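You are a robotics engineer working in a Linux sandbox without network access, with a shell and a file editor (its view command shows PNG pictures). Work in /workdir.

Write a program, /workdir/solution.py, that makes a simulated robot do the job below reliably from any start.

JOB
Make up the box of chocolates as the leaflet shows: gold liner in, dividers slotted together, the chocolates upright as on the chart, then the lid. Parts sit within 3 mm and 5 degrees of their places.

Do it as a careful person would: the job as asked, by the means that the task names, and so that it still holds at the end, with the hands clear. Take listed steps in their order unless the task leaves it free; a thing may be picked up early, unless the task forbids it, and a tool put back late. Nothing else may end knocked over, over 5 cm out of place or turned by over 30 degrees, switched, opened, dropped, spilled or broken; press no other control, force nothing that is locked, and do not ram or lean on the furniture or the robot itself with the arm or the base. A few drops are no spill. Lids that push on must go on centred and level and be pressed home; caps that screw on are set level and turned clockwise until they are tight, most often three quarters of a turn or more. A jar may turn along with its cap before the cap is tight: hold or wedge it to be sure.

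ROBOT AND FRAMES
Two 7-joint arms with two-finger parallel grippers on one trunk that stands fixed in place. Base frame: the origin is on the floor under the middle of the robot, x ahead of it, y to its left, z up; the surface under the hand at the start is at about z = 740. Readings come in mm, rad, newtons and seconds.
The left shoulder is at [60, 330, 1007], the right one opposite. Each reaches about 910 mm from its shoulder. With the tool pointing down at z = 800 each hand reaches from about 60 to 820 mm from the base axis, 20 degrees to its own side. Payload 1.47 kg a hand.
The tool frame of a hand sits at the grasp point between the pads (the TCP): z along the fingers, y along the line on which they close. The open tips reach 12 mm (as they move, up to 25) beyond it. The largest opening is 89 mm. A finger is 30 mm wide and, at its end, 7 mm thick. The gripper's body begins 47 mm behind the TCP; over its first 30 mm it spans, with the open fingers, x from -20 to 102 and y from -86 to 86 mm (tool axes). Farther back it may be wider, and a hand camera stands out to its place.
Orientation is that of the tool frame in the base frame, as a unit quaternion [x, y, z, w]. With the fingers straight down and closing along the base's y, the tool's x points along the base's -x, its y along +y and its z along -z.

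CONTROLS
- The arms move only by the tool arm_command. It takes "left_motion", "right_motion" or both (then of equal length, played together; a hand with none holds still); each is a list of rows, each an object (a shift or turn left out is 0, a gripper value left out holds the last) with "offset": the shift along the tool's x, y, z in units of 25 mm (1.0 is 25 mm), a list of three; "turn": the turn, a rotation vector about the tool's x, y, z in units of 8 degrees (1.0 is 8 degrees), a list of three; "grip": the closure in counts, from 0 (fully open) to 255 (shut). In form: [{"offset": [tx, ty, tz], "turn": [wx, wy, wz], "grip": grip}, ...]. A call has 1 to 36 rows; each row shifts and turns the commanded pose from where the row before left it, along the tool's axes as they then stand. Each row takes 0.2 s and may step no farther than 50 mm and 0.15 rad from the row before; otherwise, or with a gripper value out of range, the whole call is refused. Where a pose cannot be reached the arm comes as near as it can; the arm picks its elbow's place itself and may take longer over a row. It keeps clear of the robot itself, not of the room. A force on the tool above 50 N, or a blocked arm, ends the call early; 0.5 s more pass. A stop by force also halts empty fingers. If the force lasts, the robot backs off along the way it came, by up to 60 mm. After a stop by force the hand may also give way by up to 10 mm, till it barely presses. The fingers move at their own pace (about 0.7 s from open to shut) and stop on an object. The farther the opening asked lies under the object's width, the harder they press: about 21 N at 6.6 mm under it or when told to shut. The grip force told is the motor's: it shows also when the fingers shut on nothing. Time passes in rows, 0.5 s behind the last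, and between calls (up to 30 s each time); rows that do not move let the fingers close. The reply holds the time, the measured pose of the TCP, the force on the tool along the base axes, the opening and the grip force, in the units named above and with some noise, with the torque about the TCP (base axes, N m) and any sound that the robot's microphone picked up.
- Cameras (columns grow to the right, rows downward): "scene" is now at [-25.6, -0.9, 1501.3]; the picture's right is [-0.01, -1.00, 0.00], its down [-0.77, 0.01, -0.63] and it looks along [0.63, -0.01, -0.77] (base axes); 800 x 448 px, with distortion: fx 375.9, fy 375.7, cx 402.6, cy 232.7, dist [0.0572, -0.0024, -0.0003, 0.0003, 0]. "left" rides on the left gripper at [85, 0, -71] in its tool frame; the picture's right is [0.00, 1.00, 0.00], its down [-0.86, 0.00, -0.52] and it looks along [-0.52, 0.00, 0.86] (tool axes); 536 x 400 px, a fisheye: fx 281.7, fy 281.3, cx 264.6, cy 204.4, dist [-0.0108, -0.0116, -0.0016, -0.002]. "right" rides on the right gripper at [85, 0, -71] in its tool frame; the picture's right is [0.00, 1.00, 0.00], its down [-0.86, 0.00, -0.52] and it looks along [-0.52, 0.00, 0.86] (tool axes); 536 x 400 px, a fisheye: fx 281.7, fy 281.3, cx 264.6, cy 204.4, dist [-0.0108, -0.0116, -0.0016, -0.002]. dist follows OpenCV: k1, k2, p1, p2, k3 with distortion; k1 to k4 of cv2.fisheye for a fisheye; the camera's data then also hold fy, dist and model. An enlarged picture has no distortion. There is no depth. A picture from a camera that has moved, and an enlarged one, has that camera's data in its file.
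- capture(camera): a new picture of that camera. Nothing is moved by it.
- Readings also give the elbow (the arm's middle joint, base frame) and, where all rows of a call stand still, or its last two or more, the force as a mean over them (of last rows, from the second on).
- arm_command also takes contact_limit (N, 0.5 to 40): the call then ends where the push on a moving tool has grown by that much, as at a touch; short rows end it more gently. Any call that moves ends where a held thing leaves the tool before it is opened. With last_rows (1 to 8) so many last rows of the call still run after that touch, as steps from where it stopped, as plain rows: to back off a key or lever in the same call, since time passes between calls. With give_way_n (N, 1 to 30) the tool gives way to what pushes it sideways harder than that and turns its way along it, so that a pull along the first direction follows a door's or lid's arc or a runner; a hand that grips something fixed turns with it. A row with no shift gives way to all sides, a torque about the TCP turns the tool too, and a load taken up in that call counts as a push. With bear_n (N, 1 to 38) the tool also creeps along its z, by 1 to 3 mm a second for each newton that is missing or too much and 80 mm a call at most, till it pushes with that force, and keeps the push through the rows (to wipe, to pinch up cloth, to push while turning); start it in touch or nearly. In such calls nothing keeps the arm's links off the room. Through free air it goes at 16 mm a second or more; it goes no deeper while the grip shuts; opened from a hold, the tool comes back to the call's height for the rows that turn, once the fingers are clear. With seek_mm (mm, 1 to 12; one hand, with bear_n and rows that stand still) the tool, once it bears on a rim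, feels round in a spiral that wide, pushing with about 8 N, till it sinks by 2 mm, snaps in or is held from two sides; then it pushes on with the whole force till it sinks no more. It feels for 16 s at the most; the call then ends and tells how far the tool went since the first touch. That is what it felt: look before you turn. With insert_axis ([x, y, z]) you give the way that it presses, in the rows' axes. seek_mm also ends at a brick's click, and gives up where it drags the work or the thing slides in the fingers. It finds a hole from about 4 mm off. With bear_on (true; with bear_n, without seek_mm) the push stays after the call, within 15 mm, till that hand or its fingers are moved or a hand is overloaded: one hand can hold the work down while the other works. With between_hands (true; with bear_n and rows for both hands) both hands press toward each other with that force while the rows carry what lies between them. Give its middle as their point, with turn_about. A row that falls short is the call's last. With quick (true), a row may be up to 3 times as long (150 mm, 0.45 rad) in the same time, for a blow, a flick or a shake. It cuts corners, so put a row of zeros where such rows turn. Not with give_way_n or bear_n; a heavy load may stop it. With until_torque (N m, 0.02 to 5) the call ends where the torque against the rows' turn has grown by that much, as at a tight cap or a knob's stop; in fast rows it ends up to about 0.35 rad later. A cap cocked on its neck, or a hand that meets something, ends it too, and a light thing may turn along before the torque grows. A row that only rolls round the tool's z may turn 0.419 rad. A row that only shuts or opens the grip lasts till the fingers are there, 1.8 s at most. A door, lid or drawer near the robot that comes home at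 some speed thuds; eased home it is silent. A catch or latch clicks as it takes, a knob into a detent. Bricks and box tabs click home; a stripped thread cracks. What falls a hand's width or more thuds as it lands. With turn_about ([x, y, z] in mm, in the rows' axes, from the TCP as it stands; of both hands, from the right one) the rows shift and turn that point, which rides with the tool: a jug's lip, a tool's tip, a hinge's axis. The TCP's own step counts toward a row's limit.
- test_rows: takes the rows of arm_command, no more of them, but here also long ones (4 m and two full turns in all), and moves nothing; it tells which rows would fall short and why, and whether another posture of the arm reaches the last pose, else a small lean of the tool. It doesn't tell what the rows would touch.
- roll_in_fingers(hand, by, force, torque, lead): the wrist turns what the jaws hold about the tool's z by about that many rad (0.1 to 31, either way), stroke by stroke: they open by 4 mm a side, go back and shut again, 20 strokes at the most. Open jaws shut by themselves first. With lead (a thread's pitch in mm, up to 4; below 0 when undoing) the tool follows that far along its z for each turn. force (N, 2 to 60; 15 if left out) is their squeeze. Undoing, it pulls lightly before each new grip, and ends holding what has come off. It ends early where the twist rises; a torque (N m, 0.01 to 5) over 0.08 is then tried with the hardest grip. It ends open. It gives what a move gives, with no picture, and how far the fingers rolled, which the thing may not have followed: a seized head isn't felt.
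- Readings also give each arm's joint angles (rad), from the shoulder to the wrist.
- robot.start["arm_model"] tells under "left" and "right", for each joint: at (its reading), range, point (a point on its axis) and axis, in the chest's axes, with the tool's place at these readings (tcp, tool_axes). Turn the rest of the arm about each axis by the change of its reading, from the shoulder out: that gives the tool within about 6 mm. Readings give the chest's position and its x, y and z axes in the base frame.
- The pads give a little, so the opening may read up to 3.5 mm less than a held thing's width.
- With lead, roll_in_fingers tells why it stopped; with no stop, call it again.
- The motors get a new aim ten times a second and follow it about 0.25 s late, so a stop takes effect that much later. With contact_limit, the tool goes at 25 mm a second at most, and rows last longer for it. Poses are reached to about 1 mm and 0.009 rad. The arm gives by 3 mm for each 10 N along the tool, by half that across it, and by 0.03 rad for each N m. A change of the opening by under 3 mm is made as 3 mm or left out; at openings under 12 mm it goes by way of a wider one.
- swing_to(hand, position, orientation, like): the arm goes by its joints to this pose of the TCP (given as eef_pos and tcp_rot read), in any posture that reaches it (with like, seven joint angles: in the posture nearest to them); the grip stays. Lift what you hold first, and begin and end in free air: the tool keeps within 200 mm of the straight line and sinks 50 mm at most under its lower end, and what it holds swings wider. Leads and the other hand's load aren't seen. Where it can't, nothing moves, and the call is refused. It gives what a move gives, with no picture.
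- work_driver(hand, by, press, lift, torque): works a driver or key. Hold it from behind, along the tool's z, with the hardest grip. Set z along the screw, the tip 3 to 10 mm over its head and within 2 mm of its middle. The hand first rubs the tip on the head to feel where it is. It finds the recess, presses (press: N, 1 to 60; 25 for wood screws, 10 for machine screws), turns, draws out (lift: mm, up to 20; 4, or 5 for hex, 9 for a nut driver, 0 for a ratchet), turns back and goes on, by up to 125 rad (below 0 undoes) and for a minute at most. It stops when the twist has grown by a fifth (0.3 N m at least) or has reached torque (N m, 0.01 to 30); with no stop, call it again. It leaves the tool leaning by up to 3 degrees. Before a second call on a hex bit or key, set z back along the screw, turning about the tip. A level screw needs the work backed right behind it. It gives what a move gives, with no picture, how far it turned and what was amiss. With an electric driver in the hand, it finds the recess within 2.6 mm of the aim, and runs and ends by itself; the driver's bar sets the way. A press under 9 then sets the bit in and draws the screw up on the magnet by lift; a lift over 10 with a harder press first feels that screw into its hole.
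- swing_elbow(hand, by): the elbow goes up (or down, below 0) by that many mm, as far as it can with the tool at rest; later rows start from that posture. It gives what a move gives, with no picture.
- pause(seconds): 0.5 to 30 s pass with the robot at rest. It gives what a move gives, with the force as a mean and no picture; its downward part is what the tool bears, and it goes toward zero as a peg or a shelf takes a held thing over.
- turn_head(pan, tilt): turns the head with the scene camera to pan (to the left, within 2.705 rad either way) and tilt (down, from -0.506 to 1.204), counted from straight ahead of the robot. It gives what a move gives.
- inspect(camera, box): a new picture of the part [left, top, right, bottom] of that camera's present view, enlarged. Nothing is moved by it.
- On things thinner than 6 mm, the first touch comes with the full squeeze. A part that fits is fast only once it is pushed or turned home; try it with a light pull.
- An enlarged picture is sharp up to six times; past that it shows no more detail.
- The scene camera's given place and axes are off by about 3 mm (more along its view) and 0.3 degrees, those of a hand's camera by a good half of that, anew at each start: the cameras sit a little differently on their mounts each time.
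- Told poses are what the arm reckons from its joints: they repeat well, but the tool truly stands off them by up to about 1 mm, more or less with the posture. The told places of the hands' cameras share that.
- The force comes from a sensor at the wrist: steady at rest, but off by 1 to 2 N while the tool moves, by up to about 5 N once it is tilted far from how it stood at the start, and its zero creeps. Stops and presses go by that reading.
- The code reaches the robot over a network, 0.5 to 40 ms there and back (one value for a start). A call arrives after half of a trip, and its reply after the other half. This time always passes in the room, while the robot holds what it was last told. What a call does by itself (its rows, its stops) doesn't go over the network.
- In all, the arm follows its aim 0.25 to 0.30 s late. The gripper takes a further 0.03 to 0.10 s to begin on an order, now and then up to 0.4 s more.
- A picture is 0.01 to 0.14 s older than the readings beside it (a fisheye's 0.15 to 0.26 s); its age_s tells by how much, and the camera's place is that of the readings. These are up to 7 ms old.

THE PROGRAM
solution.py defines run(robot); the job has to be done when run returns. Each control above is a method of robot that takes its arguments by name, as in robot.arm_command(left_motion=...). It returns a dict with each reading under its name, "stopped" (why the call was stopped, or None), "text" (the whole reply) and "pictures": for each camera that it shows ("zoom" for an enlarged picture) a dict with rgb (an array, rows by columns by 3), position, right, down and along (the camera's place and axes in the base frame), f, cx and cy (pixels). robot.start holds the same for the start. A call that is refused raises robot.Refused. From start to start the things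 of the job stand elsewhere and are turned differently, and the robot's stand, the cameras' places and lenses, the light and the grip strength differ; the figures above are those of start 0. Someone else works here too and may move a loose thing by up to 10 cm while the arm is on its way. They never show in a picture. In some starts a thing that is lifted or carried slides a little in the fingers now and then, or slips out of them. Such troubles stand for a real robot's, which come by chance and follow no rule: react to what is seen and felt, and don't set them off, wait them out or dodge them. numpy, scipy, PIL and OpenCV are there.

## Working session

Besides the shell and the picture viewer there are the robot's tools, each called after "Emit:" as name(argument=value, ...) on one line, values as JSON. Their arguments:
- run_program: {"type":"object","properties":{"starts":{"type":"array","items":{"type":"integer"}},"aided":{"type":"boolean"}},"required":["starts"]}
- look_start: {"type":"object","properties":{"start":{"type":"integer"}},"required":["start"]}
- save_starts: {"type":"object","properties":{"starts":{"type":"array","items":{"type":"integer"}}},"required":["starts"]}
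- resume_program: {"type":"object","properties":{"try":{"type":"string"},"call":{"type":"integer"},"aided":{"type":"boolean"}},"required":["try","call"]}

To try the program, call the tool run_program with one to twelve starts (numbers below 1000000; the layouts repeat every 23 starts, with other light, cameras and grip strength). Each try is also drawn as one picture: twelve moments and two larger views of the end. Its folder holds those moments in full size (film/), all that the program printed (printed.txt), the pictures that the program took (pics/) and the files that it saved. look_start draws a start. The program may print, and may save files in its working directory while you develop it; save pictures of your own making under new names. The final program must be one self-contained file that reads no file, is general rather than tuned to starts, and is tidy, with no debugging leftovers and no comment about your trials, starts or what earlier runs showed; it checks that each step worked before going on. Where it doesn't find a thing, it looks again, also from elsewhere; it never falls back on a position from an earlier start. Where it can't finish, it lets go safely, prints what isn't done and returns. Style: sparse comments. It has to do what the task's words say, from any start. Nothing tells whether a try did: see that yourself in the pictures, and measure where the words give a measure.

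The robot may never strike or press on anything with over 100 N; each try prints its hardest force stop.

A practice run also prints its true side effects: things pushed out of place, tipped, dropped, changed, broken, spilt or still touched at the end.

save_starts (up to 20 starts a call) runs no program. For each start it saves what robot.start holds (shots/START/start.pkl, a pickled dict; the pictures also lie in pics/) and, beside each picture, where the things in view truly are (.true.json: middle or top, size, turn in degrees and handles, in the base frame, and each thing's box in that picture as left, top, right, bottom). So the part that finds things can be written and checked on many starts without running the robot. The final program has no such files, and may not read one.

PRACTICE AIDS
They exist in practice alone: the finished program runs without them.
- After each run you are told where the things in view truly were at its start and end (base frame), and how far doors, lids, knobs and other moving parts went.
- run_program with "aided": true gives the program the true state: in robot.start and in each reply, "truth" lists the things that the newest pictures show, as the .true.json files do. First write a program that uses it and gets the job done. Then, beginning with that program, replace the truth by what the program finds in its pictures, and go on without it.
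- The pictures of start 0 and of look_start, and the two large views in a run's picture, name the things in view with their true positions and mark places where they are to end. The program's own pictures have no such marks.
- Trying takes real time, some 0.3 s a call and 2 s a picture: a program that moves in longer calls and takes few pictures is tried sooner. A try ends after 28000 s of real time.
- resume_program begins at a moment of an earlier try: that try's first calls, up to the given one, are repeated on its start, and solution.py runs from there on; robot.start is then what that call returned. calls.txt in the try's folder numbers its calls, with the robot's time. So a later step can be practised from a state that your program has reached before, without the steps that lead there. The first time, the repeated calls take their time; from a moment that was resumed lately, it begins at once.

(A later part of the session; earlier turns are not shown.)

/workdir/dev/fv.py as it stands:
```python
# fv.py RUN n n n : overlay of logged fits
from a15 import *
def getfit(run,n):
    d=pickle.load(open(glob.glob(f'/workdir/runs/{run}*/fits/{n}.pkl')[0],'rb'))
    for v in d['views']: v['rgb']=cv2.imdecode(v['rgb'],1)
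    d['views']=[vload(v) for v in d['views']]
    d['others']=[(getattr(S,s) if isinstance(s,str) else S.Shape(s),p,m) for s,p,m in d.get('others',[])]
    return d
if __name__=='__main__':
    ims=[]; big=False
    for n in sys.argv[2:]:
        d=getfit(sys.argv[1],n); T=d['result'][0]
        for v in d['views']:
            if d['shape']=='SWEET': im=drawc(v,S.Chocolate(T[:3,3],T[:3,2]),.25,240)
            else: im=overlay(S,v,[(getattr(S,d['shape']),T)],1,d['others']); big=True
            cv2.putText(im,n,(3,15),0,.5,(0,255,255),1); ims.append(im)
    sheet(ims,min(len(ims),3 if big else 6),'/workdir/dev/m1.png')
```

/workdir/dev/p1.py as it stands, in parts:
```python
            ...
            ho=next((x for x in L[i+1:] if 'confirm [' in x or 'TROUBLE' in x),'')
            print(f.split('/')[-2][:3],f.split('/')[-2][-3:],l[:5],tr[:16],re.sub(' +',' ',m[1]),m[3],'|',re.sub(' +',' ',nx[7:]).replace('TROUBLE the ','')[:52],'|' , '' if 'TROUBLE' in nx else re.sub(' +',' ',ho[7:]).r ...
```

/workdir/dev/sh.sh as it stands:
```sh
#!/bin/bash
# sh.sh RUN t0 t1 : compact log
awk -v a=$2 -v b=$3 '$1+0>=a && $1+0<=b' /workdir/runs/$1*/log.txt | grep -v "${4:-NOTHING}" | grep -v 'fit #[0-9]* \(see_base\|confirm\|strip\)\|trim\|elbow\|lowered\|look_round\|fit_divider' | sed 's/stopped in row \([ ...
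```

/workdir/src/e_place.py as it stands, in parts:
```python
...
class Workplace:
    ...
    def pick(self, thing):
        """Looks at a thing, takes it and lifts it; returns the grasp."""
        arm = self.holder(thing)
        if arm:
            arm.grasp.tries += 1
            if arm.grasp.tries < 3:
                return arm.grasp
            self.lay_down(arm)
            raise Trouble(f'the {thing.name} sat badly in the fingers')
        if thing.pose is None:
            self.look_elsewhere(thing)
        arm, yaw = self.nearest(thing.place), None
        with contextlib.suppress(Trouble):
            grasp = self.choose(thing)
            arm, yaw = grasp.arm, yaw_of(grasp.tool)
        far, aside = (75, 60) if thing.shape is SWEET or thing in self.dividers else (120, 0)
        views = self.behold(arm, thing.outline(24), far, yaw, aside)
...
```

Emit:
run_program(starts=[140,141,142,143,144,145,146,147,148,149,150,151], aided=true)

```text
start 140: the program ran to its end; ended at 922 s after 633 calls; force stops 0; side effects: none; picture: runs/049_start140/film.png
truly, at the start (base frame, mm): red box bottom middle [554.0, -30.0, 753.0], turned 91.0 degrees; gold liner middle [905.0, 249.0, 758.0], turned 93.0 degrees; long divider middle [720.0, -330.0, 762.0], turned -90.0 degrees; long divider middle [750.0, -330.0, 762.0], turned -90.0 degrees; short divider middle [630.0, -330.0, 762.0], turned -90.0 degrees; short divider middle [660.0, -330.0, 762.0], turned -90.0 degrees; short divider middle [690.0, -330.0, 762.0], turned -90.0 degrees; raspberry chocolate middle [665.0, -69.0, 758.0], turned 51.0 degrees; white chocolate middle [579.0, 204.0, 758.0], turned 103.0 degrees; green tea chocolate middle [613.0, 99.0, 758.0],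 turned -65.0 degrees; dark chocolate middle [601.0, 347.0, 758.0], turned 50.0 degrees; gold foil chocolate middle [685.0, 83.0, 758.0], turned -73.0 degrees; strawberry chocolate middle [626.0, 266.0, 758.0], turned 140.0 degrees; strawberry chocolate middle [678.0, 278.0, 758.0], turned 104.0 degrees; gold foil chocolate middle [795.0, -177.0, 759.0], turned 156.0 degrees; dark chocolate middle [786.0, 298.0, 758.0], turned -40.0 degrees
truly, at the end (base frame, mm): red box bottom middle [452.0, -119.0, 746.0], turned 90.0 degrees; gold liner middle [451.0, -120.0, 753.0], turned 90.0 degrees; long divider middle [430.0, -119.0, 755.0], turned 90.0 degrees; long divider middle [472.0, -119.0, 755.0], turned -90.0 degrees; short divider middle [451.0, -77.0, 755.0], turned 0.0 degrees; short divider middle [451.0, -161.0, 755.0], turned 0.0 degrees; short divider middle [451.0, -119.0, 755.0], turned 0.0 degrees; raspberry chocolate middle [665.0, -69.0, 758.0], turned 51.0 degrees; white chocolate middle [579.0, 204.0, 758.0], turned 103.0 degrees; green tea chocolate middle [613.0, 99.0, 758.0], turned -65.0 degrees; dark chocolate middle [601.0, 347.0, 758.0], turned 50.0 degrees; gold foil chocolate middle [685.0, 83.0, 758.0], turned -73.0 degrees; strawberry chocolate middle [626.0, 266.0, 758.0], turned 140.0 degrees; strawberry chocolate middle [678.0, 278.0, 758.0], turned 105.0 degrees; gold foil chocolate middle [795.0, -177.0, 759.0], turned 156.0 degrees; dark chocolate middle [786.0, 298.0, 758.0], turned -40.0 degrees

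start 141: the program ran to its end; ended at 1009 s after 567 calls; force stops 0; side effects: none; picture: runs/049_start141/film.png
truly, at the start (base frame, mm): red box bottom middle [585.0, -70.0, 754.0], turned -90.0 degrees; gold liner middle [737.0, 180.0, 758.0], turned -90.0 degrees; long divider middle [620.0, -330.0, 762.0], turned -90.0 degrees; long divider middle [650.0, -330.0, 762.0], turned -90.0 degrees; short divider middle [530.0, -330.0, 762.0], turned -90.0 degrees; short divider middle [560.0, -330.0, 762.0], turned -90.0 degrees; short divider middle [590.0, -330.0, 762.0], turned -90.0 degrees; raspberry chocolate middle [423.0, 11.0, 753.0], turned 136.0 degrees; white chocolate middle [381.0, 217.0, 750.0], turned -146.0 degrees; green tea chocolate middle [513.0, 155.0, 758.0], turned -133.0 degrees; dark chocolate middle [560.0, 325.0, 758.0], turned -90.0 degrees; gold foil chocolate middle [390.0, 21.0, 750.0], turned -47.0 degrees; strawberry chocolate middle [569.0, 177.0, 758.0], turned -4.0 degrees; strawberry chocolate middle [631.0, 293.0, 758.0], turned -100.0 degrees; gold foil chocolate middle [737.0, -116.0, 760.0], turned -93.0 degrees; dark chocolate middle [691.0, 332.0, 758.0], turned 69.0 degrees
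truly, at the end (base frame, mm): red box bottom middle [566.0, 1.0, 754.0], turned -90.0 degrees; gold liner middle [566.0, 1.0, 761.0], turned -90.0 degrees; long divider middle [545.0, 1.0, 763.0], turned -90.0 degrees; long divider middle [587.0, 1.0, 763.0], turned -90.0 degrees; short divider middle [566.0, 43.0, 763.0], turned 180.0 degrees; short divider middle [566.0, -40.0, 763.0], turned 180.0 degrees; short divider middle [566.0, 1.0, 763.0], turned 180.0 degrees; raspberry chocolate middle [423.0, 11.0, 753.0], turned 136.0 degrees; white chocolate middle [381.0, 217.0, 750.0], turned -146.0 degrees; green tea chocolate middle [513.0, 155.0, 758.0], turned -133.0 degrees; dark chocolate middle [560.0, 325.0, 758.0], turned -90.0 degrees; gold foil chocolate middle [390.0, 21.0, 750.0], turned -47.0 degrees; strawberry chocolate middle [569.0, 177.0, 758.0], turned -4.0 degrees; strawberry chocolate middle [631.0, 293.0, 758.0], turned -100.0 degrees; gold foil chocolate middle [737.0, -116.0, 760.0], turned -93.0 degrees; dark chocolate middle [691.0, 332.0, 758.0], turned 69.0 degrees

start 142: the program ran to its end; ended at 808 s after 496 calls; force stops 0; side effects: none; picture: runs/049_start142/film.png
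truly, at the start (base frame, mm): red box bottom middle [549.0, -104.0, 754.0], turned 167.0 degrees; gold liner middle [809.0, 242.0, 758.0], turned -177.0 degrees; long divider middle [620.0, -330.0, 762.0], turned -90.0 degrees; long divider middle [650.0, -330.0, 762.0], turned -90.0 degrees; short divider middle [530.0, -330.0, 762.0], turned -90.0 degrees; short divider middle [560.0, -330.0, 762.0], turned -90.0 degrees; short divider middle [590.0, -330.0, 762.0], turned -90.0 degrees; raspberry chocolate middle [539.0, 65.0, 758.0], turned 78.0 degrees; white chocolate middle [482.0, 181.0, 758.0], turned 84.0 degrees; green tea chocolate middle [590.0, 165.0, 758.0], turned -5.0 degrees; dark chocolate middle [515.0, 358.0, 758.0], turned -172.0 degrees; gold foil chocolate middle [540.0, 174.0, 758.0], turned 21.0 degrees; strawberry chocolate middle [511.0, 296.0, 758.0], turned -179.0 degrees; strawberry chocolate middle [613.0, 273.0, 758.0], turned 25.0 degrees; gold foil chocolate middle [627.0, 30.0, 758.0], turned 11.0 degrees; dark chocolate middle [605.0, 335.0, 758.0], turned 35.0 degrees
truly, at the end (base frame, mm): red box bottom middle [565.0, -95.0, 754.0], turned -90.0 degrees; gold liner middle [565.0, -96.0, 761.0], turned 90.0 degrees; long divider middle [585.0, -96.0, 763.0], turned -90.0 degrees; long divider middle [544.0, -96.0, 763.0], turned -90.0 degrees; short divider middle [565.0, -138.0, 763.0], turned 0.0 degrees; short divider middle [564.0, -54.0, 763.0], turned -180.0 degrees; short divider middle [565.0, -96.0, 763.0], turned 0.0 degrees; raspberry chocolate middle [539.0, 65.0, 758.0], turned 78.0 degrees; white chocolate middle [482.0, 181.0, 758.0], turned 84.0 degrees; green tea chocolate middle [590.0, 165.0,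 758.0], turned -5.0 degrees; dark chocolate middle [515.0, 358.0, 758.0], turned -172.0 degrees; gold foil chocolate middle [540.0, 174.0, 758.0], turned 21.0 degrees; strawberry chocolate middle [511.0, 296.0, 758.0], turned -179.0 degrees; strawberry chocolate middle [613.0, 273.0, 758.0], turned 25.0 degrees; gold foil chocolate middle [627.0, 30.0, 758.0], turned 11.0 degrees; dark chocolate middle [605.0, 335.0, 758.0], turned 35.0 degrees

start 143: the program ran to its end; ended at 1149 s after 715 calls; force stops 0; side effects: none; picture: runs/049_start143/film.png
truly, at the start (base frame, mm): red box bottom middle [581.0, 76.0, 754.0], turned 159.0 degrees; gold liner middle [787.0, 330.0, 758.0], turned -90.0 degrees; long divider middle [670.0, -180.0, 762.0], turned -90.0 degrees; long divider middle [700.0, -180.0, 762.0], turned -90.0 degrees; short divider middle [580.0, -180.0, 762.0], turned -90.0 degrees; short divider middle [610.0, -180.0, 762.0], turned -90.0 degrees; short divider middle [640.0, -180.0, 762.0], turned -90.0 degrees; raspberry chocolate middle [590.0, 312.0, 758.0], turned 117.0 degrees; white chocolate middle [637.0, 419.0, 758.0], turned 4.0 degrees; green tea chocolate middle [485.0, 275.0, 750.0], turned -36.0 degrees; dark chocolate middle [580.0, 496.0, 758.0], turned -60.0 degrees; gold foil chocolate middle [613.0, 249.0, 758.0], turned -50.0 degrees; strawberry chocolate middle [631.0, 362.0, 758.0], turned 100.0 degrees; strawberry chocolate middle [512.0, 350.0, 754.0], turned 99.0 degrees; gold foil chocolate middle [723.0, 34.0, 760.0], turned -47.0 degrees; dark chocolate middle [824.0, 449.0, 758.0], turned 157.0 degrees
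truly, at the end (base frame, mm): red box bottom middle [435.0, -1.0, 746.0], turned 90.0 degrees; gold liner middle [435.0, -1.0, 753.0], turned -90.0 degrees; long divider middle [414.0, -1.0, 755.0], turned 90.0 degrees; long divider middle [456.0, -1.0, 755.0], turned -90.0 degrees; short divider middle [435.0, 41.0, 755.0], turned -180.0 degrees; short divider middle [434.0, -43.0, 755.0], turned 0.0 degrees; short divider middle [435.0, -1.0, 755.0], turned -180.0 degrees; raspberry chocolate middle [590.0, 312.0, 758.0], turned 117.0 degrees; white chocolate middle [637.0, 419.0, 758.0], turned 4.0 degrees; green tea chocolate middle [485.0, 275.0, 750.0], turned -36.0 degrees; dark chocolate middle [580.0, 496.0, 758.0], turned -60.0 degrees; gold foil chocolate middle [613.0, 249.0, 758.0], turned -50.0 degrees; strawberry chocolate middle [631.0, 362.0, 758.0], turned 100.0 degrees; strawberry chocolate middle [512.0, 350.0, 754.0], turned 100.0 degrees; gold foil chocolate middle [720.0, 34.0, 760.0], turned -47.0 degrees; dark chocolate middle [824.0, 449.0, 758.0], turned 157.0 degrees

start 144: the program ran to its end; ended at 753 s after 468 calls; force stops 0; side effects: none; picture: runs/049_start144/film.png
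truly, at the start (base frame, mm): red box bottom middle [590.0, -1.0, 754.0], turned -13.0 degrees; gold liner middle [787.0, 280.0, 758.0], turned -90.0 degrees; long divider middle [670.0, -230.0, 762.0], turned -90.0 degrees; long divider middle [700.0, -230.0, 762.0], turned -90.0 degrees; short divider middle [580.0, -230.0, 762.0], turned -90.0 degrees; short divider middle [610.0, -230.0, 762.0], turned -90.0 degrees; short divider middle [640.0, -230.0, 762.0], turned -90.0 degrees; raspberry chocolate middle [649.0, 266.0, 758.0], turned -11.0 degrees; white chocolate middle [571.0, 345.0, 758.0], turned -140.0 degrees; green tea chocolate middle [432.0, 100.0, 750.0], turned 65.0 degrees; dark chocolate middle [566.0, 457.0, 758.0], turned 3.0 degrees; gold foil chocolate middle [580.0, 155.0, 758.0], turned -15.0 degrees; strawberry chocolate middle [658.0, 372.0, 758.0], turned 57.0 degrees; strawberry chocolate middle [559.0, 292.0, 758.0], turned -164.0 degrees; gold foil chocolate middle [795.0, 120.0, 760.0], turned 79.0 degrees; dark chocolate middle [753.0, 442.0, 758.0], turned -27.0 degrees
truly, at the end (base frame, mm): red box bottom middle [435.0, -25.0, 746.0], turned -90.0 degrees; gold liner middle [435.0, -25.0, 753.0], turned -90.0 degrees; long divider middle [414.0, -24.0, 755.0], turned -90.0 degrees; long divider middle [456.0, -24.0, 755.0], turned 90.0 degrees; short divider middle [435.0, 17.0, 755.0], turned 180.0 degrees; short divider middle [435.0, -66.0, 755.0], turned 180.0 degrees; short divider middle [435.0, -25.0, 755.0], turned -180.0 degrees; raspberry chocolate middle [649.0, 266.0, 758.0], turned -11.0 degrees; white chocolate middle [571.0, 345.0, 758.0], turned -140.0 degrees; green tea chocolate middle [432.0,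 100.0, 750.0], turned 65.0 degrees; dark chocolate middle [566.0, 457.0, 758.0], turned 3.0 degrees; gold foil chocolate middle [580.0, 155.0, 758.0], turned -15.0 degrees; strawberry chocolate middle [658.0, 372.0, 758.0], turned 57.0 degrees; strawberry chocolate middle [559.0, 292.0, 758.0], turned -164.0 degrees; gold foil chocolate middle [795.0, 120.0, 760.0], turned 79.0 degrees; dark chocolate middle [753.0, 442.0, 758.0], turned -27.0 degrees

start 145: the program ran to its end; ended at 802 s after 494 calls; force stops 0; side effects: none; picture: runs/049_start145/film.png
truly, at the start (base frame, mm): red box bottom middle [635.0, -20.0, 754.0], turned -90.0 degrees; gold liner middle [787.0, 230.0, 758.0], turned -90.0 degrees; long divider middle [670.0, -280.0, 762.0], turned -90.0 degrees; long divider middle [700.0, -280.0, 762.0], turned -90.0 degrees; short divider middle [580.0, -280.0, 762.0], turned -90.0 degrees; short divider middle [610.0, -280.0, 762.0], turned -90.0 degrees; short divider middle [640.0, -280.0, 762.0], turned -90.0 degrees; raspberry chocolate middle [592.0, 192.0, 758.0], turned -58.0 degrees; white chocolate middle [666.0, 286.0, 758.0], turned 162.0 degrees; green tea chocolate middle [538.0, 147.0, 758.0], turned 71.0 degrees; dark chocolate middle [620.0, 389.0, 758.0], turned -17.0 degrees; gold foil chocolate middle [491.0, -4.0, 750.0], turned -7.0 degrees; strawberry chocolate middle [675.0, 349.0, 758.0], turned 132.0 degrees; strawberry chocolate middle [552.0, 357.0, 758.0], turned -2.0 degrees; gold foil chocolate middle [769.0, -100.0, 760.0], turned 143.0 degrees; dark chocolate middle [727.0, 349.0, 758.0], turned 120.0 degrees
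truly, at the end (base frame, mm): red box bottom middle [387.0, 1.0, 746.0], turned -90.0 degrees; gold liner middle [387.0, 2.0, 753.0], turned -90.0 degrees; long divider middle [366.0, 1.0, 755.0], turned -90.0 degrees; long divider middle [408.0, 1.0, 755.0], turned -90.0 degrees; short divider middle [387.0, 43.0, 755.0], turned 0.0 degrees; short divider middle [387.0, -41.0, 755.0], turned 180.0 degrees; short divider middle [387.0, 1.0, 755.0], turned 180.0 degrees; raspberry chocolate middle [592.0, 192.0, 758.0], turned -58.0 degrees; white chocolate middle [666.0, 286.0, 758.0], turned 162.0 degrees; green tea chocolate middle [538.0, 147.0, 758.0], turned 71.0 degrees; dark chocolate middle [620.0, 389.0, 758.0], turned -17.0 degrees; gold foil chocolate middle [491.0, -4.0, 750.0], turned -7.0 degrees; strawberry chocolate middle [675.0, 349.0, 758.0], turned 132.0 degrees; strawberry chocolate middle [552.0, 357.0, 758.0], turned -1.0 degrees; gold foil chocolate middle [769.0, -100.0, 760.0], turned 143.0 degrees; dark chocolate middle [727.0, 349.0, 758.0], turned 120.0 degrees

start 146: the program ran to its end; ended at 934 s after 602 calls; force stops 0; side effects: none; picture: runs/049_start146/film.png
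truly, at the start (base frame, mm): red box bottom middle [685.0, 30.0, 754.0], turned -90.0 degrees; gold liner middle [837.0, 280.0, 758.0], turned -90.0 degrees; long divider middle [720.0, -230.0, 762.0], turned -90.0 degrees; long divider middle [750.0, -230.0, 762.0], turned -90.0 degrees; short divider middle [630.0, -230.0, 762.0], turned -90.0 degrees; short divider middle [660.0, -230.0, 762.0], turned -90.0 degrees; short divider middle [690.0, -230.0, 762.0], turned -90.0 degrees; raspberry chocolate middle [726.0, 257.0, 758.0], turned -132.0 degrees; white chocolate middle [566.0, 289.0, 755.0], turned -33.0 degrees; green tea chocolate middle [502.0, 21.0, 750.0], turned 24.0 degrees; dark chocolate middle [660.0, 425.0, 758.0], turned -90.0 degrees; gold foil chocolate middle [620.0, 157.0, 758.0], turned 119.0 degrees; strawberry chocolate middle [733.0, 329.0, 758.0], turned -8.0 degrees; strawberry chocolate middle [716.0, 378.0, 758.0], turned 10.0 degrees; gold foil chocolate middle [834.0, 10.0, 760.0], turned -105.0 degrees; dark chocolate middle [779.0, 447.0, 758.0], turned -67.0 degrees
truly, at the end (base frame, mm): red box bottom middle [392.0, -1.0, 746.0], turned -90.0 degrees; gold liner middle [392.0, -1.0, 753.0], turned -89.0 degrees; long divider middle [371.0, -1.0, 755.0], turned -89.0 degrees; long divider middle [413.0, 0.0, 755.0], turned 91.0 degrees; short divider middle [391.0, 41.0, 755.0], turned -180.0 degrees; short divider middle [392.0, -43.0, 755.0], turned -179.0 degrees; short divider middle [392.0, -1.0, 755.0], turned -179.0 degrees; raspberry chocolate middle [726.0, 257.0, 758.0], turned -132.0 degrees; white chocolate middle [566.0, 289.0, 755.0], turned -33.0 degrees; green tea chocolate middle [502.0, 21.0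, 750.0], turned 24.0 degrees; dark chocolate middle [660.0, 425.0, 758.0], turned -90.0 degrees; gold foil chocolate middle [620.0, 157.0, 758.0], turned 119.0 degrees; strawberry chocolate middle [733.0, 329.0, 758.0], turned -8.0 degrees; strawberry chocolate middle [716.0, 378.0, 758.0], turned 10.0 degrees; gold foil chocolate middle [834.0, 10.0, 760.0], turned -105.0 degrees; dark chocolate middle [779.0, 447.0, 758.0], turned -67.0 degrees

start 147: the program ran to its end; ended at 1122 s after 671 calls; force stops 0; side effects: none; picture: runs/049_start147/film.png
truly, at the start (base frame, mm): red box bottom middle [570.0, 50.0, 754.0], turned -6.0 degrees; gold liner middle [837.0, 230.0, 758.0], turned -90.0 degrees; long divider middle [720.0, -280.0, 762.0], turned -90.0 degrees; long divider middle [750.0, -280.0, 762.0], turned -90.0 degrees; short divider middle [630.0, -280.0, 762.0], turned -90.0 degrees; short divider middle [660.0, -280.0, 762.0], turned -90.0 degrees; short divider middle [690.0, -280.0, 762.0], turned -90.0 degrees; raspberry chocolate middle [500.0, 174.0, 750.0], turned 54.0 degrees; white chocolate middle [602.0, 313.0, 758.0], turned 10.0 degrees; green tea chocolate middle [601.0, 206.0, 758.0], turned 18.0 degrees; dark chocolate middle [660.0, 375.0, 758.0], turned -90.0 degrees; gold foil chocolate middle [597.0, 153.0, 758.0], turned 91.0 degrees; strawberry chocolate middle [504.0, 273.0, 750.0], turned -36.0 degrees; strawberry chocolate middle [717.0, 334.0, 758.0], turned 164.0 degrees; gold foil chocolate middle [895.0, -80.0, 760.0], turned 170.0 degrees; dark chocolate middle [845.0, 373.0, 758.0], turned 126.0 degrees
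truly, at the end (base frame, mm): red box bottom middle [452.0, -1.0, 746.0], turned -90.0 degrees; gold liner middle [452.0, -1.0, 753.0], turned -90.0 degrees; long divider middle [431.0, -1.0, 755.0], turned -90.0 degrees; long divider middle [473.0, -1.0, 755.0], turned -90.0 degrees; short divider middle [451.0, 40.0, 755.0], turned -180.0 degrees; short divider middle [453.0, -43.0, 755.0], turned -180.0 degrees; short divider middle [452.0, -2.0, 755.0], turned 0.0 degrees; raspberry chocolate middle [500.0, 174.0, 750.0], turned 54.0 degrees; white chocolate middle [602.0, 313.0, 758.0], turned 10.0 degrees; green tea chocolate middle [601.0, 206.0, 758.0], turned 18.0 degrees; dark chocolate middle [660.0, 375.0, 758.0], turned -90.0 degrees; gold foil chocolate middle [597.0, 153.0, 758.0], turned 91.0 degrees; strawberry chocolate middle [504.0, 273.0, 750.0], turned -36.0 degrees; strawberry chocolate middle [717.0, 334.0, 758.0], turned 164.0 degrees; gold foil chocolate middle [895.0, -80.0, 760.0], turned 170.0 degrees; dark chocolate middle [845.0, 373.0, 758.0], turned 126.0 degrees

start 148: the program ran to its end; ended at 806 s after 498 calls; force stops 0; side effects: none; picture: runs/049_start148/film.png
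truly, at the start (base frame, mm): red box bottom middle [565.0, 18.0, 754.0], turned 28.0 degrees; gold liner middle [806.0, 326.0, 758.0], turned 6.0 degrees; long divider middle [620.0, -230.0, 762.0], turned -90.0 degrees; long divider middle [650.0, -230.0, 762.0], turned -90.0 degrees; short divider middle [530.0, -230.0, 762.0], turned -90.0 degrees; short divider middle [560.0, -230.0, 762.0], turned -90.0 degrees; short divider middle [590.0, -230.0, 762.0], turned -90.0 degrees; raspberry chocolate middle [519.0, 206.0, 758.0], turned -64.0 degrees; white chocolate middle [338.0, 321.0, 750.0], turned -169.0 degrees; green tea chocolate middle [486.0, 150.0, 758.0], turned -2.0 degrees; dark chocolate middle [560.0, 425.0, 758.0], turned -90.0 degrees; gold foil chocolate middle [367.0, 104.0, 750.0], turned -160.0 degrees; strawberry chocolate middle [622.0, 329.0, 758.0], turned -112.0 degrees; strawberry chocolate middle [509.0, 316.0, 758.0], turned -147.0 degrees; gold foil chocolate middle [721.0, 158.0, 758.0], turned -96.0 degrees; dark chocolate middle [665.0, 393.0, 758.0], turned 175.0 degrees
truly, at the end (base frame, mm): red box bottom middle [566.0, 1.0, 754.0], turned 90.0 degrees; gold liner middle [566.0, 1.0, 761.0], turned 90.0 degrees; long divider middle [545.0, 1.0, 763.0], turned -90.0 degrees; long divider middle [587.0, 1.0, 763.0], turned -90.0 degrees; short divider middle [566.0, 43.0, 763.0], turned -180.0 degrees; short divider middle [566.0, -41.0, 763.0], turned -180.0 degrees; short divider middle [566.0, 1.0, 763.0], turned -179.0 degrees; raspberry chocolate middle [519.0, 206.0, 758.0], turned -64.0 degrees; white chocolate middle [338.0, 321.0, 750.0], turned -169.0 degrees; green tea chocolate middle [486.0, 150.0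, 758.0], turned -2.0 degrees; dark chocolate middle [560.0, 425.0, 758.0], turned -90.0 degrees; gold foil chocolate middle [367.0, 104.0, 750.0], turned -160.0 degrees; strawberry chocolate middle [622.0, 329.0, 758.0], turned -112.0 degrees; strawberry chocolate middle [509.0, 316.0, 758.0], turned -147.0 degrees; gold foil chocolate middle [721.0, 158.0, 758.0], turned -96.0 degrees; dark chocolate middle [665.0, 393.0, 758.0], turned 175.0 degrees

start 149: the program ran to its end; ended at 872 s after 548 calls; force stops 0; side effects: none; picture: runs/049_start149/film.png
truly, at the start (base frame, mm): red box bottom middle [640.0, 63.0, 755.0], turned -104.0 degrees; gold liner middle [787.0, 330.0, 758.0], turned -90.0 degrees; long divider middle [670.0, -180.0, 762.0], turned -90.0 degrees; long divider middle [700.0, -180.0, 762.0], turned -90.0 degrees; short divider middle [580.0, -180.0, 762.0], turned -90.0 degrees; short divider middle [610.0, -180.0, 762.0], turned -90.0 degrees; short divider middle [640.0, -180.0, 762.0], turned -90.0 degrees; raspberry chocolate middle [610.0, 263.0, 758.0], turned -90.0 degrees; white chocolate middle [558.0, 352.0, 758.0], turned 139.0 degrees; green tea chocolate middle [434.0, 180.0, 750.0], turned -90.0 degrees; dark chocolate middle [580.0, 496.0, 758.0], turned -30.0 degrees; gold foil chocolate middle [469.0, 124.0, 750.0], turned 166.0 degrees; strawberry chocolate middle [609.0, 417.0, 758.0], turned -156.0 degrees; strawberry chocolate middle [610.0, 350.0, 758.0], turned -122.0 degrees; gold foil chocolate middle [806.0, 141.0, 760.0], turned 106.0 degrees; dark chocolate middle [780.0, 494.0, 758.0], turned 89.0 degrees
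truly, at the end (base frame, mm): red box bottom middle [435.0, -7.0, 746.0], turned -90.0 degrees; gold liner middle [435.0, -7.0, 753.0], turned -90.0 degrees; long divider middle [414.0, -7.0, 755.0], turned -90.0 degrees; long divider middle [457.0, -7.0, 755.0], turned -90.0 degrees; short divider middle [436.0, 34.0, 755.0], turned -180.0 degrees; short divider middle [436.0, -49.0, 755.0], turned 180.0 degrees; short divider middle [436.0, -7.0, 755.0], turned 180.0 degrees; raspberry chocolate middle [610.0, 263.0, 758.0], turned -90.0 degrees; white chocolate middle [558.0, 352.0, 758.0], turned 139.0 degrees; green tea chocolate middle [434.0, 180.0, 750.0], turned -90.0 degrees; dark chocolate middle [580.0, 496.0, 758.0], turned -30.0 degrees; gold foil chocolate middle [469.0, 124.0, 750.0], turned 166.0 degrees; strawberry chocolate middle [609.0, 417.0, 758.0], turned -156.0 degrees; strawberry chocolate middle [610.0, 350.0, 758.0], turned -122.0 degrees; gold foil chocolate middle [806.0, 141.0, 760.0], turned 106.0 degrees; dark chocolate middle [780.0, 494.0, 758.0], turned 89.0 degrees

start 150: the program ran to its end; ended at 1046 s after 642 calls; force stops 0; side effects: none; picture: runs/049_start150/film.png
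truly, at the start (base frame, mm): red box bottom middle [438.0, -38.0, 752.0], turned -86.0 degrees; gold liner middle [737.0, 230.0, 758.0], turned -90.0 degrees; long divider middle [620.0, -280.0, 762.0], turned -90.0 degrees; long divider middle [650.0, -280.0, 762.0], turned -90.0 degrees; short divider middle [530.0, -280.0, 762.0], turned -90.0 degrees; short divider middle [560.0, -280.0, 762.0], turned -90.0 degrees; short divider middle [590.0, -280.0, 762.0], turned -90.0 degrees; raspberry chocolate middle [613.0, 205.0, 758.0], turned 133.0 degrees; white chocolate middle [363.0, 230.0, 750.0], turned -30.0 degrees; green tea chocolate middle [570.0, 46.0, 758.0], turned -106.0 degrees; dark chocolate middle [560.0, 375.0, 758.0], turned -90.0 degrees; gold foil chocolate middle [476.0, 86.0, 758.0], turned 36.0 degrees; strawberry chocolate middle [537.0, 242.0, 758.0], turned 118.0 degrees; strawberry chocolate middle [450.0, 239.0, 750.0], turned 178.0 degrees; gold foil chocolate middle [761.0, 70.0, 760.0], turned 156.0 degrees; dark chocolate middle [649.0, 380.0, 758.0], turned 83.0 degrees
truly, at the end (base frame, mm): red box bottom middle [368.0, 1.0, 746.0], turned -90.0 degrees; gold liner middle [369.0, 1.0, 753.0], turned -90.0 degrees; long divider middle [348.0, 1.0, 755.0], turned -90.0 degrees; long divider middle [390.0, 1.0, 755.0], turned -90.0 degrees; short divider middle [369.0, 42.0, 755.0], turned -180.0 degrees; short divider middle [369.0, -41.0, 755.0], turned -180.0 degrees; short divider middle [369.0, 1.0, 755.0], turned 0.0 degrees; raspberry chocolate middle [613.0, 205.0, 758.0], turned 133.0 degrees; white chocolate middle [363.0, 230.0, 750.0], turned -30.0 degrees; green tea chocolate middle [570.0, 46.0, 758.0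], turned -106.0 degrees; dark chocolate middle [560.0, 375.0, 758.0], turned -90.0 degrees; gold foil chocolate middle [476.0, 86.0, 758.0], turned 36.0 degrees; strawberry chocolate middle [537.0, 242.0, 758.0], turned 118.0 degrees; strawberry chocolate middle [450.0, 239.0, 750.0], turned 178.0 degrees; gold foil chocolate middle [761.0, 70.0, 760.0], turned 156.0 degrees; dark chocolate middle [649.0, 380.0, 758.0], turned 83.0 degrees

start 151: the program ran to its end; ended at 781 s after 516 calls; force stops 0; side effects: none; picture: runs/049_start151/film.png
truly, at the start (base frame, mm): red box bottom middle [635.0, -120.0, 754.0], turned -90.0 degrees; gold liner middle [787.0, 130.0, 758.0], turned -90.0 degrees; long divider middle [670.0, -380.0, 762.0], turned -90.0 degrees; long divider middle [700.0, -380.0, 762.0], turned -90.0 degrees; short divider middle [580.0, -380.0, 762.0], turned -90.0 degrees; short divider middle [610.0, -380.0, 762.0], turned -90.0 degrees; short divider middle [640.0, -380.0, 762.0], turned -90.0 degrees; raspberry chocolate middle [610.0, 63.0, 758.0], turned -90.0 degrees; white chocolate middle [397.0, 149.0, 750.0], turned -98.0 degrees; green tea chocolate middle [591.0, 11.0, 758.0], turned 168.0 degrees; dark chocolate middle [560.0, 290.0, 758.0], turned -36.0 degrees; gold foil chocolate middle [530.0, -92.0, 758.0], turned 57.0 degrees; strawberry chocolate middle [595.0, 146.0, 758.0], turned 0.0 degrees; strawberry chocolate middle [668.0, 137.0, 758.0], turned -115.0 degrees; gold foil chocolate middle [781.0, -114.0, 760.0], turned -25.0 degrees; dark chocolate middle [748.0, 271.0, 758.0], turned -134.0 degrees
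truly, at the end (base frame, mm): red box bottom middle [423.0, -18.0, 746.0], turned -90.0 degrees; gold liner middle [423.0, -19.0, 753.0], turned -90.0 degrees; long divider middle [402.0, -19.0, 755.0], turned -90.0 degrees; long divider middle [444.0, -18.0, 755.0], turned 90.0 degrees; short divider middle [423.0, 23.0, 755.0], turned 0.0 degrees; short divider middle [423.0, -61.0, 755.0], turned 179.0 degrees; short divider middle [423.0, -18.0, 755.0], turned 0.0 degrees; raspberry chocolate middle [610.0, 63.0, 758.0], turned -90.0 degrees; white chocolate middle [397.0, 149.0, 750.0], turned -98.0 degrees; green tea chocolate middle [591.0, 11.0, 758.0], turned 168.0 degrees; dark chocolate middle [560.0, 290.0, 758.0], turned -36.0 degrees; gold foil chocolate middle [530.0, -92.0, 758.0], turned 57.0 degrees; strawberry chocolate middle [595.0, 146.0, 758.0], turned 0.0 degrees; strawberry chocolate middle [668.0, 137.0, 758.0], turned -115.0 degrees; gold foil chocolate middle [781.0, -114.0, 760.0], turned -25.0 degrees; dark chocolate middle [748.0, 271.0, 758.0], turned -134.0 degrees
```

```bash
cd /workdir; tar czf bak/src_049.tgz src; cat runs/049*/log.txt | grep "TROUBLE\|hand_over$\|lay_down\|  drag\|Error" | sed 's/^ *[0-9]* *//; s/\[.*//; s/long \|short //' | sort | uniq -c | sort -rn; for s in 141 143 147 150; do echo == $s; grep "TROUBLE\|hand_over$\|lay_down\|  drag\|DROP\|TRUE" runs/049_start$s/log.txt | sed 's/, None//g; s/\.0\([],]\)/\1/g; s/  */ /g; s/ divider//' | cut -c1-70 | paste -sd'|' | sed 's/TROUBLE the //g; s/ in the fingers//g'; done
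```

```text
     63 TROUBLE the divider slipped in the fingers
     39 hand_over
      7 lay_down
      6 TROUBLE the left arm fell short
      6 TROUBLE the divider doesn't show in the fingers
      4 drag 
      4 TROUBLE there was no room to take the divider
      4 TROUBLE the divider sat badly in the fingers
      3 TROUBLE the divider was askew in the fingers
      2 TROUBLE no hand can take the divider
      1 TROUBLE the liner slipped in the fingers
      1 TROUBLE the liner is not where it was
      1 TROUBLE the divider doesn't go home
      1 TROUBLE the box slipped in the fingers
      1 TROUBLE the box is not where it was
== 141
 60 box slipped| 183 DROP at row 12 of 15| 187 long slipped| 321 TRUE [([600, -55, 777])]| 355 long slipped| 441 TRUE [([600, -52, 776])]| 520 DROP at row 0 of 15| 521 long slipped| 552 TRUE [([620, -330, 762])]| 624 DROP at row 2 of 16| 627 short slipped| 656 TRUE [([589, -330, 762])]| 725 DROP at row 2 of 16| 728 short slipped| 758 TRUE [([550, -328, 761])]| 786 hand_over| 861 hand_over| 861 lay_down| 871 short was askew| 902 TRUE [([402, -80, 749])]| 925 DROP at row 11 of 16| 929 short slipped| 962 TRUE [([518, 7, 781])]
== 143
 82 liner is not where it was| 162 DROP at row 2 of 14| 164 long slipped| 197 TRUE [([708, -180, 761])]| 197 drag [-12. -0.08 0. ]| 216 TROUBLE there was no room to take the long| 253 TRUE [([701, -179, 761])]| 286 hand_over| 383 DROP at row 3 of 14| 385 long slipped| 420 TRUE [([603, -138, 766])]| 450 hand_over| 528 DROP at row 4 of 16| 531 short slipped| 564 TRUE [([627, -156, 761])]| 595 hand_over| 669 DROP at row 3 of 16| 671 short slipped| 702 TRUE [([590, -168, 761])]| 712 TROUBLE no hand can take the short| 744 TRUE [([590, -168, 761])]| 771 hand_over| 794 left arm fell short| 809 hand_over| 836 left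 arm fell short| 852 hand_over| 878 left arm fell short| 893 lay_down| 909 short sat badly| 941 TRUE [([332, 1, 741])]| 962 hand_over| 1032 DROP at row 15 of 16| 1036 short slipped| 1067 TRUE [([432, 34, 765])]| 1095 hand_over
== 147
 149 DROP at row 2 of 17| 151 long slipped| 186 TRUE [([758, -280, 761])]| 209 hand_over| 236 left arm fell short| 252 hand_over| 280 left arm fell short| 295 hand_over| 322 left arm fell short| 337 lay_down| 355 long sat badly| 392 TRUE [([349, 2, 741])]| 420 hand_over| 426 long slipped| 485 TRUE [([432, -126, 741])]| 513 hand_over| 601 DROP at row 13 of 17| 606 long slipped| 641 TRUE [([486, -51, 768])]| 723 DROP at row 11 of 16| 727 short slipped| 771 TRUE [([529, -95, 746])]| 799 hand_over| 875 DROP at row 0 of 16| 876 short slipped| 907 TRUE [([658, -280, 762])]| 971 DROP at row 9 of 16| 974 short slipped| 1010 TRUE [([523, -93, 748])]| 1029 hand_over| 1029 lay_down| 1041 short was askew| 1074 TRUE [([350, 2, 749])]
== 150
 142 DROP at row 10 of 16| 146 long slipped| 216 TRUE [([493, -112, 757])]| 315 DROP at row 0 of 17| 316 long slipped| 349 TRUE [([619, -280, 762])]| 421 DROP at row 10 of 16| 425 short slipped| 469 TRUE [([447, -98, 746])]| 500 hand_over| 500 short doesn't show| 511 hand_over| 511 short doesn't show| 523 hand_over| 523 short doesn't show| 535 lay_down| 552 short sat badly| 617 TRUE [([507, -88, 749])]| 651 hand_over| 728 DROP at row 1 of 16| 731 short slipped| 761 TRUE [([559, -280, 762])]| 824 DROP at row 2 of 16| 826 short slipped| 856 TRUE [([510, -278, 755])]| 883 hand_over| 883 short doesn't show| 894 hand_over| 894 short doesn't show| 905 hand_over| 905 short doesn't show| 915 lay_down| 932 short sat badly| 965 TRUE [([505, -5, 757])]| 989 hand_over
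```

```bash
cd /workdir && dev/sh.sh 049_start143 765 812; echo; dev/sh.sh 049_start147 205 240; echo; dev/sh.sh 049_start150 465 535; dev/sh.sh 049_start150 860 895; echo; dev/sh.sh 049_start141 180 445 | head -40; cat dev/f2.py | head -30
```

```text
 771 picked right w 18.0 N 28.3 split [ 0.5 0.01 -0. 1.21] stretch 466 turn 0.0
 771 hand_over
 771 fit #60 see_load SHORT [-0.81 -0. -0.08] [-0.02 0.23 0. ] q 1.0
 788 fit #61 hand_over SHORT [-0.27 -0.43 1.04] [ 0.37 -0.79 0.53] q 0.77
 788 hand over [-0.27 -0.43 1.04] [ 0.37 -0.79 0.53] 0.77 [ 0.89 -0.13 0. -0.11] [-0.7 -0.38 0. -1.74]
 794 TROUBLE the left arm fell short
 809 picked right w 18.0 N 27.8 split [ 0.5 0.01 -0. 1.21] stretch 466 turn 0.0
 809 hand_over
 809 fit #62 see_load SHORT [-0. 0. -0.] [-0.24 0.02 0. ] q 1.0

 206 stop right touch 15 [ 757.2 -307.4 788. ] F [0.3 1.2 1. ] w 30.1
 209 picked right w 18.0 N 18.0 split [ 0.5 -0. 0. 1.54] stretch 628 turn 0.0
 209 hand_over
 209 fit #16 see_load LONG [-0.07 0.05 -0.2 ] [-0.8 0.23 -0.01] q 1.0
 236 TROUBLE the left arm fell short

 469 seek [ 452.28 -105.09 746.82] -146.54 -> [446.58 -97.32 747.54] [-146.52 92.29] 0.92
 469 TRUE [([447, -98, 746])]
 484 fit #35 locate SHORT [ 1.01 0.55 -0.23] [ 0.65 -0. -0.16] q 0.89
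 489 fit #36 locate SHORT [ 0.43 -0.09 -0.1 ] [0.18 0.02 0.02] q 0.95
 496 stop right touch 16 [ 399. -129.5 769.2] F [-0.2 -0.2 0.2] w 30.1
 500 picked right w 18.0 N 28.1 split [ 0.32 -0.48 0. 0.05] stretch 208 turn 0.0
 500 hand_over
 500 fit #37 see_load SHORT [-8.66 -3.59 12.9 ] [42.75 8.89 0.53] q 0.28
 500 TROUBLE the short divider doesn't show in the fingers
 511 picked right w 18.0 N 27.8 split [ 0.32 -0.48 0. 0.05] stretch 208 turn 0.0
 511 hand_over
 511 fit #38 see_load SHORT [0.65 0.13 0.64] [-4.83 0.74 0.02] q 0.15
 511 TROUBLE the short divider doesn't show in the fingers
 523 picked right w 18.0 N 28.2 split [ 0.32 -0.48 0. 0.05] stretch 208 turn 0.0
 523 hand_over
 523 fit #39 see_load SHORT [ 0.57 -0.17 0.89] [-6.33 0.67 0.05] q 0.18
 523 TROUBLE the short divider doesn't show in the fingers
 535 lay_down
 866 fit #66 locate SHORT [1.55 0.23 0.04] [ 0.25 -0.05 -0.09] q 1.0
 872 fit #67 locate SHORT [0.33 0.17 0.13] [ 0.21 -0.04 0.03] q 0.9
 879 stop right touch 15 [ 510.3 -217.8 777.3] F [ 0.2 -0.1 0.5] w 26.7
 883 picked right w 1.9 N 23.7 split [ 0.5 -0. 0. 1.33] stretch 374 turn 0.0
 883 hand_over
 883 fit #68 see_load SHORT [-0. -0. 0.] [0. 0. 0.] q 0.0
 883 TROUBLE the short divider doesn't show in the fingers
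 894 picked right w 1.9 N 24.4 split [ 0.5 -0. 0. 1.33] stretch 374 turn 0.0
 894 hand_over
 894 fit #69 see_load SHORT [0. 0. 0.] [-0. -0. -0.] q 0.0
 894 TROUBLE the short divider doesn't show in the fingers

 183 picked right w 2.0 N 23.9 split [ 0. -0. 0. 1.57] stretch 514 turn None
 183 DROP at row 12 of 15
 187 TROUBLE the long divider slipped in the fingers
 212 seek [607.29 -54.84 758. ] 98.0 -> [711.64 -73.8 797.63] [99.43 36.43] 0.74
 248 seek [710.1 -68.68 790.39] 99.43 -> [760.23 -80.56 747.86] [89.87 39.93] 0.66
 289 seek [589.73 1.67 749. ] -90.73 -> [603.52 -53.75 767.32] [-87.79 3.67] 0.74
 321 seek [603.23 -54.25 758.34] -87.79 -> [600.07 -54.46 776.9 ] [-90.16 9.49] 0.93
 321 TRUE [([600, -55, 777])]
 343 fit #19 locate LONG [ 0.57 -0.2 0.08] [ 0.23 -0.04 0.03] q 0.95
 347 fit #20 locate LONG [-0.14 -0.02 -0.1 ] [-0.64 -0.01 -0.25] q 1.0
 355 stop right the held thing left the tool [599.2 -50.6 821.6] F [-0.3 0.3 0.1] w 0.0
 355 TROUBLE the long divider slipped in the fingers
 382 seek [607.29 -54.84 758. ] 98.0 -> [684.43 -57.03 748.38] [89.79 98.79] 0.59
 422 seek [598.61 -55.06 749. ] -90.22 -> [599.58 -52.39 776.7 ] [-90.31 9.43] 0.94
 441 seek [599.47 -53.86 767.82] -90.31 -> [599.53 -51.96 776.7 ] [-90.22 9.13] 0.92
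 441 TRUE [([600, -52, 776])]
from fv import *
ims=[]
for a in sys.argv[1:]:
    run,n=a.split(':'); d=getfit(run,n); T=d['result'][0]
    for v in d['views']:
        im=overlay(S,v,[(getattr(S,d['shape']),T)],1,d['others']); cv2.putText(im,n,(3,15),0,.5,(0,0,255),1); ims.append(im)
sheet(ims,min(len(ims),3),'/workdir/dev/m1.png')
```

```bash
cd /workdir/dev && python3 f2.py 049_start150:37 049_start150:68 && head -c 300 ../runs/049_start147/calls.txt; grep -n "short\|reach" ../runs/049_start147/calls.txt | head; grep -n " 23[0-9]\.\| 22[0-9]\." ../runs/049_start147/calls.txt | cut -c1-200 | head -20
```

```text
1 1.0 s arm_command
2 1.0 s inspect
3 1.1 s inspect
4 2.5 s arm_command
5 2.5 s inspect
6 3.5 s arm_command
7 3.5 s inspect
8 3.6 s inspect
9 5.0 s arm_command
10 5.0 s inspect
11 6.1 s turn_head
12 6.2 s capture
13 7.4 s swing_elbow
14 15.0 s arm_command
15 22.5 s arm_command
16 22.6 s inspect
17 2142:142 221.6 s arm_command
143:143 222.8 s arm_command
144:144 229.8 s arm_command
145:145 232.2 s arm_command
146:146 232.2 s inspect
147:147 233.0 s arm_command
148:148 234.2 s arm_command
149:149 236.5 s arm_command
150:150 237.4 s arm_command
151:151 238.4 s arm_command
```

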